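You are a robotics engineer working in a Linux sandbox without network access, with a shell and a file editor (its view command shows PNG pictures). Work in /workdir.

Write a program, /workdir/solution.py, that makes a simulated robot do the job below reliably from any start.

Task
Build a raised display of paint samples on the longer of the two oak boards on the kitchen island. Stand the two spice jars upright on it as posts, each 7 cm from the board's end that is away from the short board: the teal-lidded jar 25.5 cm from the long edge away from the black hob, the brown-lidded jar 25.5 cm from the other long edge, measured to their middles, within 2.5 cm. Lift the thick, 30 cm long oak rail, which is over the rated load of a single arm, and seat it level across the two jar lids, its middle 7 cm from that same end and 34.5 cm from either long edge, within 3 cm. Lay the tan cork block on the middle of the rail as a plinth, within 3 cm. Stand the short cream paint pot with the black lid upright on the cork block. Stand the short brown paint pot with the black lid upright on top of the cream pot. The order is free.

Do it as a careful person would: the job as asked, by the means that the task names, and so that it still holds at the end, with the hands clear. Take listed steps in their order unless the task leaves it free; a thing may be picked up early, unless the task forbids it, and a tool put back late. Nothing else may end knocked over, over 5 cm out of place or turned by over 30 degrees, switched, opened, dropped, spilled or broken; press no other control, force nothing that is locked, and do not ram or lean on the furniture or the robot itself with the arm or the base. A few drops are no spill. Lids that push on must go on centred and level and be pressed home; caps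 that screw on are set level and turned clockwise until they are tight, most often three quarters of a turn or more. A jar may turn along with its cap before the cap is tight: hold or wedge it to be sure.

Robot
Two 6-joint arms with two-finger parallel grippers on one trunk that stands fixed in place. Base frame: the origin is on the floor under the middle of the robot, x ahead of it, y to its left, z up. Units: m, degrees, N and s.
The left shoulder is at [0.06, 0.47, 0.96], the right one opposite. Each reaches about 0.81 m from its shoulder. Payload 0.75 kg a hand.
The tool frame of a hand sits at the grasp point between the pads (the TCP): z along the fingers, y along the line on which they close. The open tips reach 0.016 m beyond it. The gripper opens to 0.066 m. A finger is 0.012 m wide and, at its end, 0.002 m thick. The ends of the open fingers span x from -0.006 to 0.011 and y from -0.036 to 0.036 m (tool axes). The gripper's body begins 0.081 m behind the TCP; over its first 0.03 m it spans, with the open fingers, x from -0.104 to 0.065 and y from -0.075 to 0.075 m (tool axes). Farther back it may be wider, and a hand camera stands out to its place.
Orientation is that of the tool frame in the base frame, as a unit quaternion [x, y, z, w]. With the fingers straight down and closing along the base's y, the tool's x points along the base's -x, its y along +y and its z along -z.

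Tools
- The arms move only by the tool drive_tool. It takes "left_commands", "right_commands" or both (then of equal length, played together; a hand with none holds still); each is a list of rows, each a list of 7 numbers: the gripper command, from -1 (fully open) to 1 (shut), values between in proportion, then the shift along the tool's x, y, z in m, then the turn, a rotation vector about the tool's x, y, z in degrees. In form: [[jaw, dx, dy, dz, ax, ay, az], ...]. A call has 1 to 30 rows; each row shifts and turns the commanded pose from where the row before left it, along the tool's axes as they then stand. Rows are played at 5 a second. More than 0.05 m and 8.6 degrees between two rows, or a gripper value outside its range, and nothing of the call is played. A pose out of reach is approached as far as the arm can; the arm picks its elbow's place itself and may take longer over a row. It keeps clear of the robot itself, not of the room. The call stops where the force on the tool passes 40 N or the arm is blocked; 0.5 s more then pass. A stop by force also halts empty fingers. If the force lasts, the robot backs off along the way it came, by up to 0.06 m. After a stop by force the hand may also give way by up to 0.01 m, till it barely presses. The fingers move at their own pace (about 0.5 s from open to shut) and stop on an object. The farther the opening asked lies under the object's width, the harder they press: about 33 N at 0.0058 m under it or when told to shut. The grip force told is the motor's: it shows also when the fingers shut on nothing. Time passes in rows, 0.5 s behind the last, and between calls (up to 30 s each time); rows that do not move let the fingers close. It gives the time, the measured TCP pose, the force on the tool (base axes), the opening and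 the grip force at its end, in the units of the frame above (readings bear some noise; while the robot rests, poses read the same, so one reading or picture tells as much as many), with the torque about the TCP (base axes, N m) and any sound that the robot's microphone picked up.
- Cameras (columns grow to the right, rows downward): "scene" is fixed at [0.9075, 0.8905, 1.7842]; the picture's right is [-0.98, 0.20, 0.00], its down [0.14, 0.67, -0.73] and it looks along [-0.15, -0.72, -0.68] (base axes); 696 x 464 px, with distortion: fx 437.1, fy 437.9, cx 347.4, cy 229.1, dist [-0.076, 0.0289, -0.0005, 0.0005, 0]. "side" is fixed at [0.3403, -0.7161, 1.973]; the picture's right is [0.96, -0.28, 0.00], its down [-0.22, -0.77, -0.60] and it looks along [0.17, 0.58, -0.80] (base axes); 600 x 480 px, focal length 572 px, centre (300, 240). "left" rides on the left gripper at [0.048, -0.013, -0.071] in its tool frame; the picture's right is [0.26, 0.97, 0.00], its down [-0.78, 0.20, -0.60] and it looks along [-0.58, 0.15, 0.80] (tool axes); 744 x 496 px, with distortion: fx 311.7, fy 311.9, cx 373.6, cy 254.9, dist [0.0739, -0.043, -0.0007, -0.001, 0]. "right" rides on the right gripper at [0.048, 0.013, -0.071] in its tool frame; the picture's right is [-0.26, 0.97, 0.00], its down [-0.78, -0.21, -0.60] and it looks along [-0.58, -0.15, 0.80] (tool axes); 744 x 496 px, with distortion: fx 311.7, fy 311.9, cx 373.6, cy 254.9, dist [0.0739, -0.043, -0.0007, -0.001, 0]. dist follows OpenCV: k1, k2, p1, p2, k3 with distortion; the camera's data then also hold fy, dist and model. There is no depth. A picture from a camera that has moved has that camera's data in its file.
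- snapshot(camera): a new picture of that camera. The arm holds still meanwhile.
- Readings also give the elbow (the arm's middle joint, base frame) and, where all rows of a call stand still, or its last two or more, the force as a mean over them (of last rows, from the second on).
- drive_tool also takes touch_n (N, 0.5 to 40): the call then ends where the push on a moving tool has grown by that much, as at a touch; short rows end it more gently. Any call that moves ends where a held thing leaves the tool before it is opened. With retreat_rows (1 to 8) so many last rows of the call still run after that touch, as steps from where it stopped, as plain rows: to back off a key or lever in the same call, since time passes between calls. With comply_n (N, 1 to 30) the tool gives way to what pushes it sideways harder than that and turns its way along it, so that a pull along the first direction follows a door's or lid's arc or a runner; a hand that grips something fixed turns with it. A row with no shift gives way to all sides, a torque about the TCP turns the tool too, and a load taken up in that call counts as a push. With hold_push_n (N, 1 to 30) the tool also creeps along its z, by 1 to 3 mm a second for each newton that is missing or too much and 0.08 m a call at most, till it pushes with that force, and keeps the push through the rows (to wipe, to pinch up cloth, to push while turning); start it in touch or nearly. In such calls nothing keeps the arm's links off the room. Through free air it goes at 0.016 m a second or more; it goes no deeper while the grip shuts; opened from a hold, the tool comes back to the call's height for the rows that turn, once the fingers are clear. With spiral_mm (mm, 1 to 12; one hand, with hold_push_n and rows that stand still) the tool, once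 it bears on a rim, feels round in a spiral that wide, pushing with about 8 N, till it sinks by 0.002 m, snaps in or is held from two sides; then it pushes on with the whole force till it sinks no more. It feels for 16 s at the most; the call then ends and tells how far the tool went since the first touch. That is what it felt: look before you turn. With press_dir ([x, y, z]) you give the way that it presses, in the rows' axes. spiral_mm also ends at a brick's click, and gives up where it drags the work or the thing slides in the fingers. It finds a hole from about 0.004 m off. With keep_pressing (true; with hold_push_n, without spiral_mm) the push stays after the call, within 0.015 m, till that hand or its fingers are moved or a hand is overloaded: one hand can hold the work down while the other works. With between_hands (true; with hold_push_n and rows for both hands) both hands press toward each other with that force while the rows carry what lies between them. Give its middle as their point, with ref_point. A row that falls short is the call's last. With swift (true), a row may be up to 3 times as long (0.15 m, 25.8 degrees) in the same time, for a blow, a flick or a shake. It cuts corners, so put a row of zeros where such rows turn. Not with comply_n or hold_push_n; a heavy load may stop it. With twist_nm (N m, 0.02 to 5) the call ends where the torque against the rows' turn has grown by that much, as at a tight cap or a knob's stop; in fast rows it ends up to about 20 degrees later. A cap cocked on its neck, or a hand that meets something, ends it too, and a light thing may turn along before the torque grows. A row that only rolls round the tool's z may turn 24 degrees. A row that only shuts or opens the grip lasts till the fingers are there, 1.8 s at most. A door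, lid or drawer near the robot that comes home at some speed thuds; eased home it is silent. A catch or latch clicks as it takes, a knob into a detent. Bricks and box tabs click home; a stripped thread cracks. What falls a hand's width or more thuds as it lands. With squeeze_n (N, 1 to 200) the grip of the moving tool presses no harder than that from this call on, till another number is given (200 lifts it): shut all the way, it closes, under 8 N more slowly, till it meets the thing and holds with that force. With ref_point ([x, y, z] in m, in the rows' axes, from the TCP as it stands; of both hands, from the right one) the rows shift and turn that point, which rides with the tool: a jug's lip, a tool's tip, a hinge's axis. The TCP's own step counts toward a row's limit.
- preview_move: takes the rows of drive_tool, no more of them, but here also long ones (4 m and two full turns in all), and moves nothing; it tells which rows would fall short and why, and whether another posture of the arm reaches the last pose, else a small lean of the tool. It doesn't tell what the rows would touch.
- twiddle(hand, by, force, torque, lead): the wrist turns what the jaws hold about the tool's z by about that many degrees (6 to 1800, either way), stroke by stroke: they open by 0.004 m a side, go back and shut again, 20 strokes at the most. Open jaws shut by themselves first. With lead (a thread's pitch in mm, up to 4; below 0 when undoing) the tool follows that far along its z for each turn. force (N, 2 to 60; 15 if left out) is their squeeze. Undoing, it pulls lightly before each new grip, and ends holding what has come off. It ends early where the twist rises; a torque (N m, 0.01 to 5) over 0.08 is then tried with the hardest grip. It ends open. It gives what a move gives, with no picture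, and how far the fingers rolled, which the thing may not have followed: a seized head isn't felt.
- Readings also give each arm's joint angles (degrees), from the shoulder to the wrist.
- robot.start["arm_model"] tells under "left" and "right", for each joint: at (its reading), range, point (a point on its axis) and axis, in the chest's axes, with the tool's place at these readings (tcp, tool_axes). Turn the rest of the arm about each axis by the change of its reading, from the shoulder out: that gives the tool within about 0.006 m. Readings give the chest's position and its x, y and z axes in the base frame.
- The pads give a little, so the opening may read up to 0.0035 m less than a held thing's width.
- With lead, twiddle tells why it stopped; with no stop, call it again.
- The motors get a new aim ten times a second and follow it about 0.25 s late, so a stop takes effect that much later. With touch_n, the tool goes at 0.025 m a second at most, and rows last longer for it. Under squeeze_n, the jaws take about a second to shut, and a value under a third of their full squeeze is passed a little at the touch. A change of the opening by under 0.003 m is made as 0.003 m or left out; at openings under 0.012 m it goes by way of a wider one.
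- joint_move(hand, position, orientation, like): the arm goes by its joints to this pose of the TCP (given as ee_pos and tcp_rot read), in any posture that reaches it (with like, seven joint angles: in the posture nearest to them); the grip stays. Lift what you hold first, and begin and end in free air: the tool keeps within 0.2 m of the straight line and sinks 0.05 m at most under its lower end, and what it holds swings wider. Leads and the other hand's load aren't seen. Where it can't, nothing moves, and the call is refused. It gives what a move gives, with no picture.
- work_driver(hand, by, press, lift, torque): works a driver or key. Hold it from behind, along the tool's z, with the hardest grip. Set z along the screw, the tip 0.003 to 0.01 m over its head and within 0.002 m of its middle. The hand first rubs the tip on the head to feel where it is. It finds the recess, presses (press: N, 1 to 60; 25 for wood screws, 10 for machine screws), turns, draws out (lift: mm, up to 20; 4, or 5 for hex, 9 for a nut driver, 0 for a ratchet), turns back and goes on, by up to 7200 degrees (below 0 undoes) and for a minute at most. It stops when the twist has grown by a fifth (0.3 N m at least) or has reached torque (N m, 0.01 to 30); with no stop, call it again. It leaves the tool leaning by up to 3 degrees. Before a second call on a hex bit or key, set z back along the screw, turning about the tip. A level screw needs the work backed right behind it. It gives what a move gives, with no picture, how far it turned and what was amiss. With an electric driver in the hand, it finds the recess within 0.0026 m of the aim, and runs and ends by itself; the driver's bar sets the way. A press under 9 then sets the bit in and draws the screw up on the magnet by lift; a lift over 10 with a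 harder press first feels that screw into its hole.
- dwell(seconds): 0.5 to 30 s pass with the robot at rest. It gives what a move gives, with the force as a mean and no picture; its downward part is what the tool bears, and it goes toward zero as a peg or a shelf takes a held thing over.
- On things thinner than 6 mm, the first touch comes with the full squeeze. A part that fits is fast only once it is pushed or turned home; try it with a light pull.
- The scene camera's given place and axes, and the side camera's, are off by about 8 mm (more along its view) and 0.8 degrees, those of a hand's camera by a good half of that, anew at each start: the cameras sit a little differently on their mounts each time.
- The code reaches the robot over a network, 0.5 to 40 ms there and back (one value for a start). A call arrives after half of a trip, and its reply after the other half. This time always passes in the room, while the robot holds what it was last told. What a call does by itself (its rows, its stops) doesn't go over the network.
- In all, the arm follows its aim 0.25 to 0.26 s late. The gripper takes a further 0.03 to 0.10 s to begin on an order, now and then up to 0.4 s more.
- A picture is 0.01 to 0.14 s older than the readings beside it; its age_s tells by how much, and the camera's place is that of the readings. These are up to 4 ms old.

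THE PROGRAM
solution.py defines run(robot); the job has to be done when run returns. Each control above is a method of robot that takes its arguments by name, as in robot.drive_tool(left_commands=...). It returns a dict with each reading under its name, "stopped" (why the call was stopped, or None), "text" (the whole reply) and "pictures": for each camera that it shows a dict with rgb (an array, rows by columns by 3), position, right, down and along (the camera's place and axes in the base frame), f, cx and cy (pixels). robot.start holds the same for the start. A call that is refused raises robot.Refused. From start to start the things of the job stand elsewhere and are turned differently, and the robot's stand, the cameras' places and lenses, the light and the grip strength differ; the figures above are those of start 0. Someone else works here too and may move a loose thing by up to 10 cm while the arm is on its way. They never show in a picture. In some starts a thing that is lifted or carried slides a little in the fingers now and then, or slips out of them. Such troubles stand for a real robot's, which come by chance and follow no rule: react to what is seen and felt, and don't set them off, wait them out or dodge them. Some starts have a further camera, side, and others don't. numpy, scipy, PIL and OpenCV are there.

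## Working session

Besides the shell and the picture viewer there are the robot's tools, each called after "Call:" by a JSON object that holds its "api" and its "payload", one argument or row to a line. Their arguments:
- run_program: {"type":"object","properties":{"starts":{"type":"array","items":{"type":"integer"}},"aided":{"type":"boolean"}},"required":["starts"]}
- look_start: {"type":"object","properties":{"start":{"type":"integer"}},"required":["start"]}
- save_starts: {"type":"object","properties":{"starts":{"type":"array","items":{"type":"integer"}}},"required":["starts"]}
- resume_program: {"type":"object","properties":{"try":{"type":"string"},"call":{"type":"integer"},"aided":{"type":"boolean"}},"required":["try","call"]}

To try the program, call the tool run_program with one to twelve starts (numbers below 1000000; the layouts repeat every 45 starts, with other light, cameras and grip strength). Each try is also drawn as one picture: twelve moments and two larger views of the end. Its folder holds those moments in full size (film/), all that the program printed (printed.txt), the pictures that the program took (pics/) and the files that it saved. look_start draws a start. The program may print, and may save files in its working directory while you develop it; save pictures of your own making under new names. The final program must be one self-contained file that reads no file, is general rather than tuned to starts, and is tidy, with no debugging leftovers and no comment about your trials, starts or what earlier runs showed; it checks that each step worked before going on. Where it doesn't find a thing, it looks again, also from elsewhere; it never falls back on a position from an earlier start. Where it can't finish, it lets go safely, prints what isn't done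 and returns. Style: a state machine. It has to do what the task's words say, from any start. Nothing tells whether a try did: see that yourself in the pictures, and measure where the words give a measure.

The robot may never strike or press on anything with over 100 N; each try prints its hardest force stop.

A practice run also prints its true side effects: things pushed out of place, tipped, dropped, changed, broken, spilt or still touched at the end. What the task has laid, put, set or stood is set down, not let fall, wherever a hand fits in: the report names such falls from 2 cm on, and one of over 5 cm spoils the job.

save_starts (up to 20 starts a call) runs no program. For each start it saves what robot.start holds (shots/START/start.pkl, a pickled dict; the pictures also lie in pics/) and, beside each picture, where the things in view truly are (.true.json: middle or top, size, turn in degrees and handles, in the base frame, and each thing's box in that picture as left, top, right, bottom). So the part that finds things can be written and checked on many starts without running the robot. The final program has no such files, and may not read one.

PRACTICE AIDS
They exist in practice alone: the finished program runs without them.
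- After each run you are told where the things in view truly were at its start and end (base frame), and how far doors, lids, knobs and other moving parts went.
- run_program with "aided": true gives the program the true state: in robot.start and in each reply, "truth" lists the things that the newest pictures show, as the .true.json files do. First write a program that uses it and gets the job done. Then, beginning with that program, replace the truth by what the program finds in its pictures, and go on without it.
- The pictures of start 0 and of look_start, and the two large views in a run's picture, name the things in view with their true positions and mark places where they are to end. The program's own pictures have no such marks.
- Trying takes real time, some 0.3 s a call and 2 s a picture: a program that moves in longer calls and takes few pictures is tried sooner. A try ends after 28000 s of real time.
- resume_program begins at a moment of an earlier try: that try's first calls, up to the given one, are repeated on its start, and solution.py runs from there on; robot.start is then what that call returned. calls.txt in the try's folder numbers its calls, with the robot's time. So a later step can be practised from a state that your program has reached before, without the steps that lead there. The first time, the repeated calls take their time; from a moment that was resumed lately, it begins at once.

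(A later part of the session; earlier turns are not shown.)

Call:
{"api": "run_program", "payload": {
  "starts": [341563,995908,160176,416002,684554,52631,77954,863168,563913,100702,385452,613097]
}}

```text
start 341563: the program ran to its end; ended at 504 s after 356 calls; force stops 0; side effects: none; picture: runs/025_start341563/film.png
truly, at the start (base frame, m): spice jar middle [0.39, 0.3, 0.954], turned 180.0 degrees; long oak board top [0.884, 0.1, 0.904], turned -180.0 degrees; spice jar middle [0.39, -0.12, 0.954], turned 180.0 degrees; oak plinth rail middle [0.57, 0.09, 1.034], turned -90.0 degrees; cork sanding block middle [0.4, 0.39, 0.918], turned -180.0 degrees; cream touch-up paint pot middle [0.464, 0.259, 0.928], turned 100.0 degrees; brown touch-up paint pot middle [0.41, -0.21, 0.928], turned -180.0 degrees; lid middle [0.39, 0.3, 0.998], turned 180.0 degrees; lid middle [0.39, -0.12, 0.998], turned 180.0 degrees; white cable drum middle [0.57, 0.09, 0.959], turned 180.0 degrees
truly, at the end (base frame, m): spice jar middle [0.416, 0.177, 0.954], turned 166.0 degrees; long oak board top [0.884, 0.1, 0.904], turned -180.0 degrees; spice jar middle [0.412, -0.003, 0.954], turned 171.0 degrees; oak plinth rail middle [0.414, 0.09, 1.027], turned -89.0 degrees; cork sanding block middle [0.416, 0.09, 1.061], turned 90.0 degrees; cream touch-up paint pot middle [0.418, 0.091, 1.099], turned 126.0 degrees; brown touch-up paint pot middle [0.417, 0.089, 1.147], turned -144.0 degrees; lid middle [0.416, 0.177, 0.998], turned 166.0 degrees
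The display is built.

start 995908: the program ran to its end; ended at 497 s after 349 calls; force stops 0; side effects: none; picture: runs/025_start995908/film.png
truly, at the start (base frame, m): spice jar middle [0.39, 0.3, 0.954], turned 180.0 degrees; long oak board top [0.884, 0.1, 0.904], turned -180.0 degrees; spice jar middle [0.39, -0.12, 0.954], turned 180.0 degrees; oak plinth rail middle [0.57, 0.09, 1.034], turned -90.0 degrees; cork sanding block middle [0.4, 0.39, 0.918], turned -180.0 degrees; cream touch-up paint pot middle [0.464, 0.259, 0.928], turned 100.0 degrees; brown touch-up paint pot middle [0.41, -0.21, 0.928], turned -180.0 degrees; lid middle [0.39, 0.3, 0.998], turned 180.0 degrees; lid middle [0.39, -0.12, 0.998], turned 180.0 degrees; white cable drum middle [0.57, 0.09, 0.959], turned 180.0 degrees
truly, at the end (base frame, m): spice jar middle [0.41, 0.177, 0.954], turned 167.0 degrees; long oak board top [0.884, 0.1, 0.904], turned -180.0 degrees; spice jar middle [0.409, -0.004, 0.954], turned 172.0 degrees; oak plinth rail middle [0.413, 0.087, 1.027], turned -90.0 degrees; cork sanding block middle [0.414, 0.086, 1.061], turned 90.0 degrees; cream touch-up paint pot middle [0.416, 0.087, 1.099], turned 126.0 degrees; brown touch-up paint pot middle [0.417, 0.085, 1.147], turned -174.0 degrees; lid middle [0.41, 0.177, 0.998], turned 167.0 degrees
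The display is built.

start 160176: the program ran to its end; ended at 510 s after 353 calls; force stops 0; side effects: none; picture: runs/025_start160176/film.png
truly, at the start (base frame, m): spice jar middle [0.44, 0.25, 0.954], turned -180.0 degrees; long oak board top [0.934, 0.05, 0.904], turned -180.0 degrees; spice jar middle [0.44, -0.17, 0.954], turned -180.0 degrees; oak plinth rail middle [0.62, 0.04, 1.034], turned -90.0 degrees; cork sanding block middle [0.45, 0.34, 0.918], turned -180.0 degrees; cream touch-up paint pot middle [0.69, 0.294, 0.928], turned 135.0 degrees; brown touch-up paint pot middle [0.46, -0.26, 0.928], turned -180.0 degrees; lid middle [0.44, 0.25, 0.998], turned 180.0 degrees; lid middle [0.44, -0.17, 0.998], turned 180.0 degrees; white cable drum middle [0.62, 0.04, 0.959], turned 180.0 degrees
truly, at the end (base frame, m): spice jar middle [0.462, 0.127, 0.954], turned 169.0 degrees; long oak board top [0.934, 0.05, 0.904], turned -180.0 degrees; spice jar middle [0.46, -0.052, 0.954], turned -156.0 degrees; oak plinth rail middle [0.462, 0.039, 1.027], turned -89.0 degrees; cork sanding block middle [0.462, 0.037, 1.061], turned 90.0 degrees; cream touch-up paint pot middle [0.461, 0.039, 1.099], turned 119.0 degrees; brown touch-up paint pot middle [0.461, 0.038, 1.147], turned -141.0 degrees; lid middle [0.462, 0.127, 0.998], turned 169.0 degrees; lid middle [0.46, -0.052, 0.998], turned -156.0 degrees
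truly, parts that move: right island door turns from 0 (shut) to 100 (open) degrees: 0 at the start, 0 to 0 on the way, 0 at the end
The display is built.

start 416002: the program ran to its end; ended at 489 s after 340 calls; force stops 0; side effects: none; picture: runs/025_start416002/film.png
truly, at the start (base frame, m): spice jar middle [0.39, 0.25, 0.954], turned -180.0 degrees; long oak board top [0.884, 0.05, 0.904], turned -180.0 degrees; spice jar middle [0.39, -0.17, 0.954], turned -180.0 degrees; oak plinth rail middle [0.57, 0.04, 1.034], turned -90.0 degrees; cork sanding block middle [0.4, 0.34, 0.918], turned -180.0 degrees; cream touch-up paint pot middle [0.57, 0.266, 0.928], turned -145.0 degrees; brown touch-up paint pot middle [0.41, -0.26, 0.928], turned -180.0 degrees; lid middle [0.39, 0.25, 0.998], turned 180.0 degrees; lid middle [0.39, -0.17, 0.998], turned 180.0 degrees; white cable drum middle [0.57, 0.04, 0.959], turned 180.0 degrees
truly, at the end (base frame, m): spice jar middle [0.414, 0.127, 0.954], turned 170.0 degrees; long oak board top [0.884, 0.05, 0.904], turned 180.0 degrees; spice jar middle [0.412, -0.052, 0.954], turned 173.0 degrees; oak plinth rail middle [0.414, 0.039, 1.027], turned -90.0 degrees; cork sanding block middle [0.413, 0.037, 1.061], turned 89.0 degrees; cream touch-up paint pot middle [0.413, 0.038, 1.099], turned -159.0 degrees; brown touch-up paint pot middle [0.412, 0.038, 1.147], turned -171.0 degrees; lid middle [0.414, 0.127, 0.998], turned 170.0 degrees; lid middle [0.412, -0.052, 0.998], turned 173.0 degrees
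The display is built.

start 684554: the program ran to its end; ended at 488 s after 342 calls; force stops 0; side effects: none; picture: runs/025_start684554/film.png
truly, at the start (base frame, m): spice jar middle [0.39, 0.25, 0.954], turned 180.0 degrees; long oak board top [0.884, 0.05, 0.904], turned 180.0 degrees; spice jar middle [0.39, -0.17, 0.954], turned 180.0 degrees; oak plinth rail middle [0.57, 0.04, 1.034], turned -90.0 degrees; cork sanding block middle [0.4, 0.34, 0.918], turned 180.0 degrees; cream touch-up paint pot middle [0.568, 0.318, 0.928], turned -50.0 degrees; brown touch-up paint pot middle [0.41, -0.26, 0.928], turned 180.0 degrees; lid middle [0.39, 0.25, 0.998], turned 180.0 degrees; lid middle [0.39, -0.17, 0.998], turned 180.0 degrees; white cable drum middle [0.57, 0.04, 0.959], turned -180.0 degrees
truly, at the end (base frame, m): spice jar middle [0.413, 0.125, 0.954], turned 170.0 degrees; long oak board top [0.884, 0.05, 0.904], turned -180.0 degrees; spice jar middle [0.413, -0.053, 0.954], turned 173.0 degrees; oak plinth rail middle [0.413, 0.038, 1.027], turned -89.0 degrees; cork sanding block middle [0.413, 0.036, 1.061], turned 90.0 degrees; cream touch-up paint pot middle [0.411, 0.038, 1.099], turned -99.0 degrees; brown touch-up paint pot middle [0.412, 0.039, 1.147], turned -171.0 degrees; lid middle [0.413, 0.125, 0.998], turned 170.0 degrees; lid middle [0.413, -0.053, 0.998], turned 173.0 degrees
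The display is built.

start 52631: the program ran to its end; ended at 528 s after 355 calls; force stops 0; side effects: none; picture: runs/025_start52631/film.png
truly, at the start (base frame, m): spice jar middle [0.44, 0.3, 0.954], turned -180.0 degrees; long oak board top [0.934, 0.1, 0.904], turned -180.0 degrees; spice jar middle [0.44, -0.12, 0.954], turned -180.0 degrees; oak plinth rail middle [0.62, 0.09, 1.034], turned -90.0 degrees; cork sanding block middle [0.45, 0.39, 0.918], turned -180.0 degrees; cream touch-up paint pot middle [0.51, 0.294, 0.928], turned -28.0 degrees; brown touch-up paint pot middle [0.46, -0.21, 0.928], turned -180.0 degrees; lid middle [0.44, 0.3, 0.998], turned 180.0 degrees; lid middle [0.44, -0.12, 0.998], turned 180.0 degrees
truly, at the end (base frame, m): spice jar middle [0.463, 0.176, 0.954], turned 168.0 degrees; long oak board top [0.934, 0.1, 0.904], turned -180.0 degrees; spice jar middle [0.461, -0.004, 0.954], turned 173.0 degrees; oak plinth rail middle [0.466, 0.087, 1.027], turned -89.0 degrees; cork sanding block middle [0.466, 0.086, 1.061], turned 90.0 degrees; cream touch-up paint pot middle [0.467, 0.085, 1.099], turned -20.0 degrees; brown touch-up paint pot middle [0.467, 0.085, 1.147], turned 159.0 degrees; lid middle [0.463, 0.176, 0.998], turned 168.0 degrees
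The display is built.

start 77954: the program ran to its end; ended at 495 s after 347 calls; force stops 0; side effects: none; picture: runs/025_start77954/film.png
truly, at the start (base frame, m): spice jar middle [0.39, 0.25, 0.954], turned 180.0 degrees; long oak board top [0.884, 0.05, 0.904], turned 180.0 degrees; spice jar middle [0.39, -0.17, 0.954], turned 180.0 degrees; oak plinth rail middle [0.57, 0.04, 1.034], turned -90.0 degrees; cork sanding block middle [0.4, 0.34, 0.918], turned 180.0 degrees; cream touch-up paint pot middle [0.568, 0.318, 0.928], turned -50.0 degrees; brown touch-up paint pot middle [0.41, -0.26, 0.928], turned 180.0 degrees; lid middle [0.39, 0.25, 0.998], turned 180.0 degrees; lid middle [0.39, -0.17, 0.998], turned 180.0 degrees; white cable drum middle [0.57, 0.04, 0.959], turned -180.0 degrees
truly, at the end (base frame, m): spice jar middle [0.413, 0.126, 0.954], turned 170.0 degrees; long oak board top [0.884, 0.05, 0.904], turned -180.0 degrees; spice jar middle [0.411, -0.052, 0.954], turned 172.0 degrees; oak plinth rail middle [0.415, 0.04, 1.027], turned -90.0 degrees; cork sanding block middle [0.418, 0.039, 1.061], turned 90.0 degrees; cream touch-up paint pot middle [0.421, 0.037, 1.099], turned -99.0 degrees; brown touch-up paint pot middle [0.421, 0.039, 1.147], turned -171.0 degrees; lid middle [0.413, 0.126, 0.998], turned 170.0 degrees; lid middle [0.411, -0.052, 0.998], turned 172.0 degrees
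The display is built.

start 863168: the program ran to its end; ended at 498 s after 350 calls; force stops 0; side effects: none; picture: runs/025_start863168/film.png
truly, at the start (base frame, m): spice jar middle [0.39, 0.25, 0.954], turned 180.0 degrees; long oak board top [0.884, 0.05, 0.904], turned 180.0 degrees; spice jar middle [0.39, -0.17, 0.954], turned 180.0 degrees; oak plinth rail middle [0.57, 0.04, 1.034], turned -90.0 degrees; cork sanding block middle [0.4, 0.34, 0.918], turned 180.0 degrees; cream touch-up paint pot middle [0.634, 0.268, 0.928], turned -171.0 degrees; brown touch-up paint pot middle [0.41, -0.26, 0.928], turned 180.0 degrees; lid middle [0.39, 0.25, 0.998], turned 180.0 degrees; lid middle [0.39, -0.17, 0.998], turned 180.0 degrees; white cable drum middle [0.57, 0.04, 0.959], turned -180.0 degrees
truly, at the end (base frame, m): spice jar middle [0.414, 0.127, 0.954], turned 171.0 degrees; long oak board top [0.884, 0.05, 0.904], turned -180.0 degrees; spice jar middle [0.414, -0.052, 0.954], turned 174.0 degrees; oak plinth rail middle [0.417, 0.04, 1.027], turned -90.0 degrees; cork sanding block middle [0.422, 0.037, 1.061], turned 89.0 degrees; cream touch-up paint pot middle [0.424, 0.039, 1.099], turned 159.0 degrees; brown touch-up paint pot middle [0.425, 0.037, 1.147], turned -171.0 degrees; lid middle [0.414, 0.127, 0.998], turned 171.0 degrees; lid middle [0.414, -0.052, 0.998], turned 174.0 degrees
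truly, parts that move: right island door turns from 0 (shut) to 100 (open) degrees: 0 at the start, 0 to 0 on the way, 0 at the end
The display is built.

start 563913: the program ran to its end; ended at 479 s after 338 calls; force stops 0; side effects: none; picture: runs/025_start563913/film.png
truly, at the start (base frame, m): spice jar middle [0.39, 0.2, 0.954], turned -180.0 degrees; long oak board top [0.884, 0.0, 0.904], turned -180.0 degrees; spice jar middle [0.39, -0.22, 0.954], turned -180.0 degrees; oak plinth rail middle [0.57, -0.01, 1.034], turned -90.0 degrees; cork sanding block middle [0.4, 0.29, 0.918], turned -180.0 degrees; cream touch-up paint pot middle [0.484, 0.17, 0.928], turned -88.0 degrees; brown touch-up paint pot middle [0.41, -0.31, 0.928], turned -180.0 degrees; lid middle [0.39, -0.22, 0.998], turned 180.0 degrees; lid middle [0.39, 0.2, 0.998], turned 180.0 degrees
truly, at the end (base frame, m): spice jar middle [0.412, 0.078, 0.954], turned 172.0 degrees; long oak board top [0.884, 0.0, 0.904], turned -180.0 degrees; spice jar middle [0.412, -0.1, 0.954], turned -155.0 degrees; oak plinth rail middle [0.412, -0.008, 1.027], turned -89.0 degrees; cork sanding block middle [0.415, -0.013, 1.061], turned 90.0 degrees; cream touch-up paint pot middle [0.414, -0.011, 1.099], turned -77.0 degrees; brown touch-up paint pot middle [0.412, -0.012, 1.147], turned -122.0 degrees; lid middle [0.412, -0.1, 0.998], turned -155.0 degrees; lid middle [0.412, 0.078, 0.998], turned 172.0 degrees
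The display is built.

start 100702: the program ran to its end; ended at 493 s after 354 calls; force stops 0; side effects: none; picture: runs/025_start100702/film.png
truly, at the start (base frame, m): spice jar middle [0.39, 0.3, 0.954], turned 180.0 degrees; long oak board top [0.884, 0.1, 0.904], turned 180.0 degrees; spice jar middle [0.39, -0.12, 0.954], turned 180.0 degrees; oak plinth rail middle [0.57, 0.09, 1.034], turned -90.0 degrees; cork sanding block middle [0.4, 0.39, 0.918], turned 180.0 degrees; cream touch-up paint pot middle [0.581, 0.342, 0.928], turned -164.0 degrees; brown touch-up paint pot middle [0.41, -0.21, 0.928], turned 180.0 degrees; lid middle [0.39, 0.3, 0.998], turned 180.0 degrees; lid middle [0.39, -0.12, 0.998], turned 180.0 degrees; white cable drum middle [0.57, 0.09, 0.959], turned -180.0 degrees
truly, at the end (base frame, m): spice jar middle [0.414, 0.174, 0.954], turned 168.0 degrees; long oak board top [0.884, 0.1, 0.904], turned 180.0 degrees; spice jar middle [0.414, -0.002, 0.954], turned 172.0 degrees; oak plinth rail middle [0.414, 0.086, 1.027], turned -91.0 degrees; cork sanding block middle [0.417, 0.086, 1.061], turned 90.0 degrees; cream touch-up paint pot middle [0.413, 0.088, 1.099], turned 178.0 degrees; brown touch-up paint pot middle [0.414, 0.087, 1.147], turned -174.0 degrees; lid middle [0.414, 0.174, 0.998], turned 168.0 degrees
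truly, parts that move: right island door turns from 0 (shut) to 100 (open) degrees: 0 at the start, 0 to 0 on the way, 0 at the end
The display is built.

start 385452: the program ran to its end; ended at 515 s after 359 calls; force stops 0; side effects: none; picture: runs/025_start385452/film.png
truly, at the start (base frame, m): spice jar middle [0.39, 0.25, 0.954], turned 180.0 degrees; long oak board top [0.884, 0.05, 0.904], turned 180.0 degrees; spice jar middle [0.39, -0.17, 0.954], turned 180.0 degrees; oak plinth rail middle [0.57, 0.04, 1.034], turned -90.0 degrees; cork sanding block middle [0.4, 0.34, 0.918], turned 180.0 degrees; cream touch-up paint pot middle [0.51, 0.228, 0.928], turned -29.0 degrees; brown touch-up paint pot middle [0.41, -0.26, 0.928], turned 180.0 degrees; lid middle [0.39, 0.25, 0.998], turned 180.0 degrees; lid middle [0.39, -0.17, 0.998], turned 180.0 degrees; white cable drum middle [0.57, 0.04, 0.959], turned -180.0 degrees
truly, at the end (base frame, m): spice jar middle [0.414, 0.125, 0.954], turned 171.0 degrees; long oak board top [0.884, 0.05, 0.904], turned -180.0 degrees; spice jar middle [0.412, -0.053, 0.954], turned -157.0 degrees; oak plinth rail middle [0.412, 0.037, 1.027], turned -90.0 degrees; cork sanding block middle [0.413, 0.034, 1.061], turned 90.0 degrees; cream touch-up paint pot middle [0.412, 0.033, 1.099], turned -22.0 degrees; brown touch-up paint pot middle [0.411, 0.032, 1.147], turned -150.0 degrees; lid middle [0.414, 0.125, 0.998], turned 171.0 degrees; lid middle [0.412, -0.053, 0.998], turned -157.0 degrees
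The display is built.

start 613097: the program ran to its end; ended at 497 s after 342 calls; force stops 0; side effects: none; picture: runs/025_start613097/film.png
truly, at the start (base frame, m): spice jar middle [0.39, 0.3, 0.954], turned 180.0 degrees; long oak board top [0.884, 0.1, 0.904], turned 180.0 degrees; spice jar middle [0.39, -0.12, 0.954], turned 180.0 degrees; oak plinth rail middle [0.57, 0.09, 1.034], turned -90.0 degrees; cork sanding block middle [0.4, 0.39, 0.918], turned 180.0 degrees; cream touch-up paint pot middle [0.541, 0.274, 0.928], turned -130.0 degrees; brown touch-up paint pot middle [0.41, -0.21, 0.928], turned 180.0 degrees; lid middle [0.39, 0.3, 0.998], turned 180.0 degrees; lid middle [0.39, -0.12, 0.998], turned 180.0 degrees; white cable drum middle [0.57, 0.09, 0.959], turned -180.0 degrees
truly, at the end (base frame, m): spice jar middle [0.414, 0.179, 0.954], turned 168.0 degrees; long oak board top [0.884, 0.1, 0.904], turned -180.0 degrees; spice jar middle [0.411, -0.002, 0.954], turned 168.0 degrees; oak plinth rail middle [0.412, 0.091, 1.027], turned -90.0 degrees; cork sanding block middle [0.414, 0.088, 1.061], turned 90.0 degrees; cream touch-up paint pot middle [0.414, 0.09, 1.099], turned -110.0 degrees; brown touch-up paint pot middle [0.414, 0.09, 1.147], turned -174.0 degrees; lid middle [0.414, 0.179, 0.998], turned 168.0 degrees
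The display is built.
```

```bash
cd /workdir; ls runs/025_start52631/film | tr '\n' ' '; cmp solution.py keep/final_025.py && echo same; python3 - <<'E'
import glob,cv2,numpy as np
ims=[]
for r in sorted(glob.glob('runs/025_*')):
    im=cv2.imread(r+'/film.png')[400:600,960:1280]; im=cv2.resize(im,None,fx=1.25,fy=1.25,interpolation=cv2.INTER_CUBIC)
    cv2.putText(im,r[14:],(4,242),0,.6,(0,255,0),1,cv2.LINE_AA); ims.append(im)
cv2.imwrite('view/end.png',np.vstack([np.hstack(ims[i:i+4]) for i in (0,4,8)]))
E
```

```text
00_0s.png 01_24s.png 02_46s.png 03_96s.png 04_120s.png 05_155s.png 06_188s.png 07_236s.png 08_298s.png 09_372s.png 10_439s.png 11_528s.png same
```

View /workdir/view/end.png

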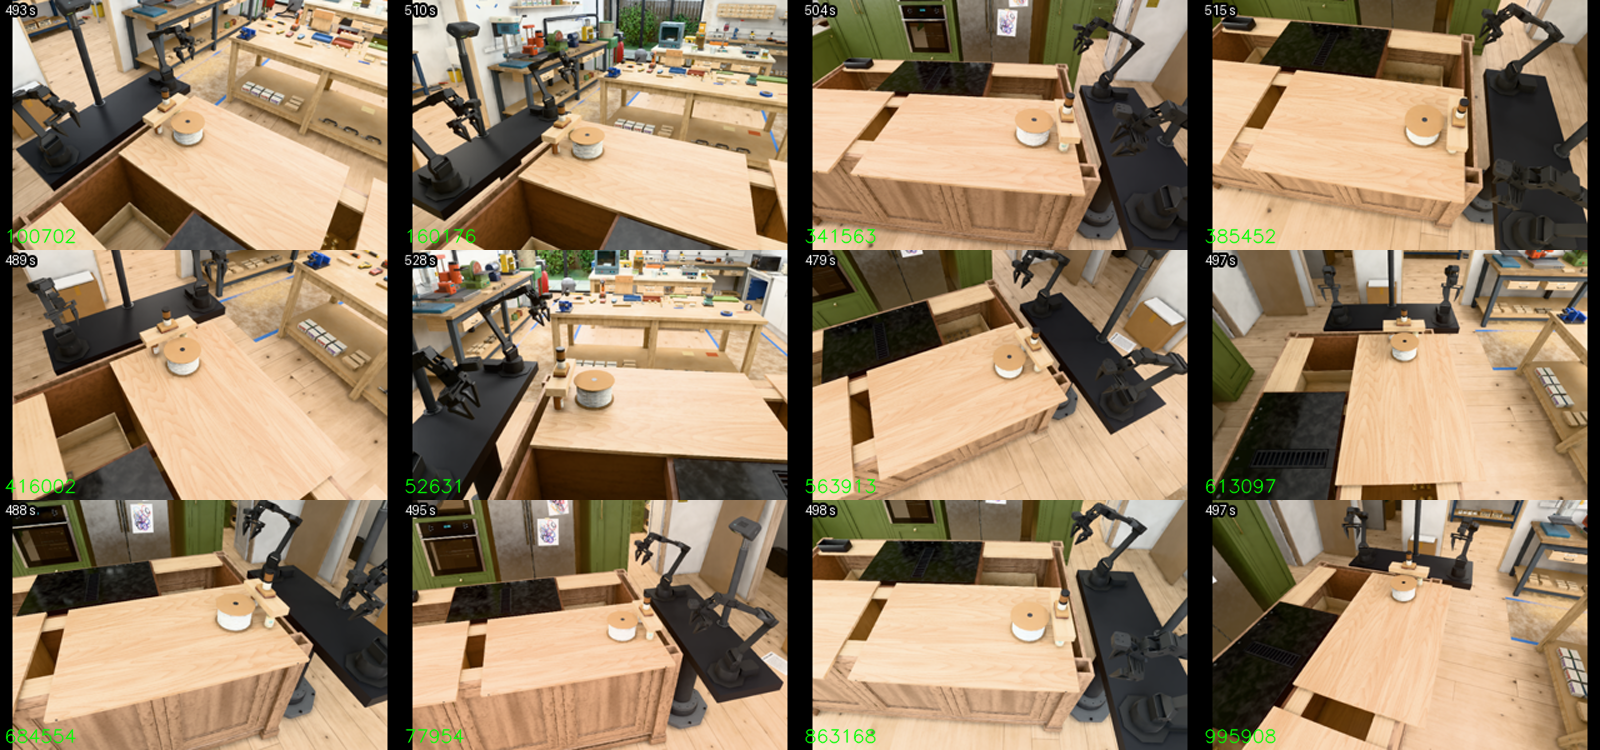

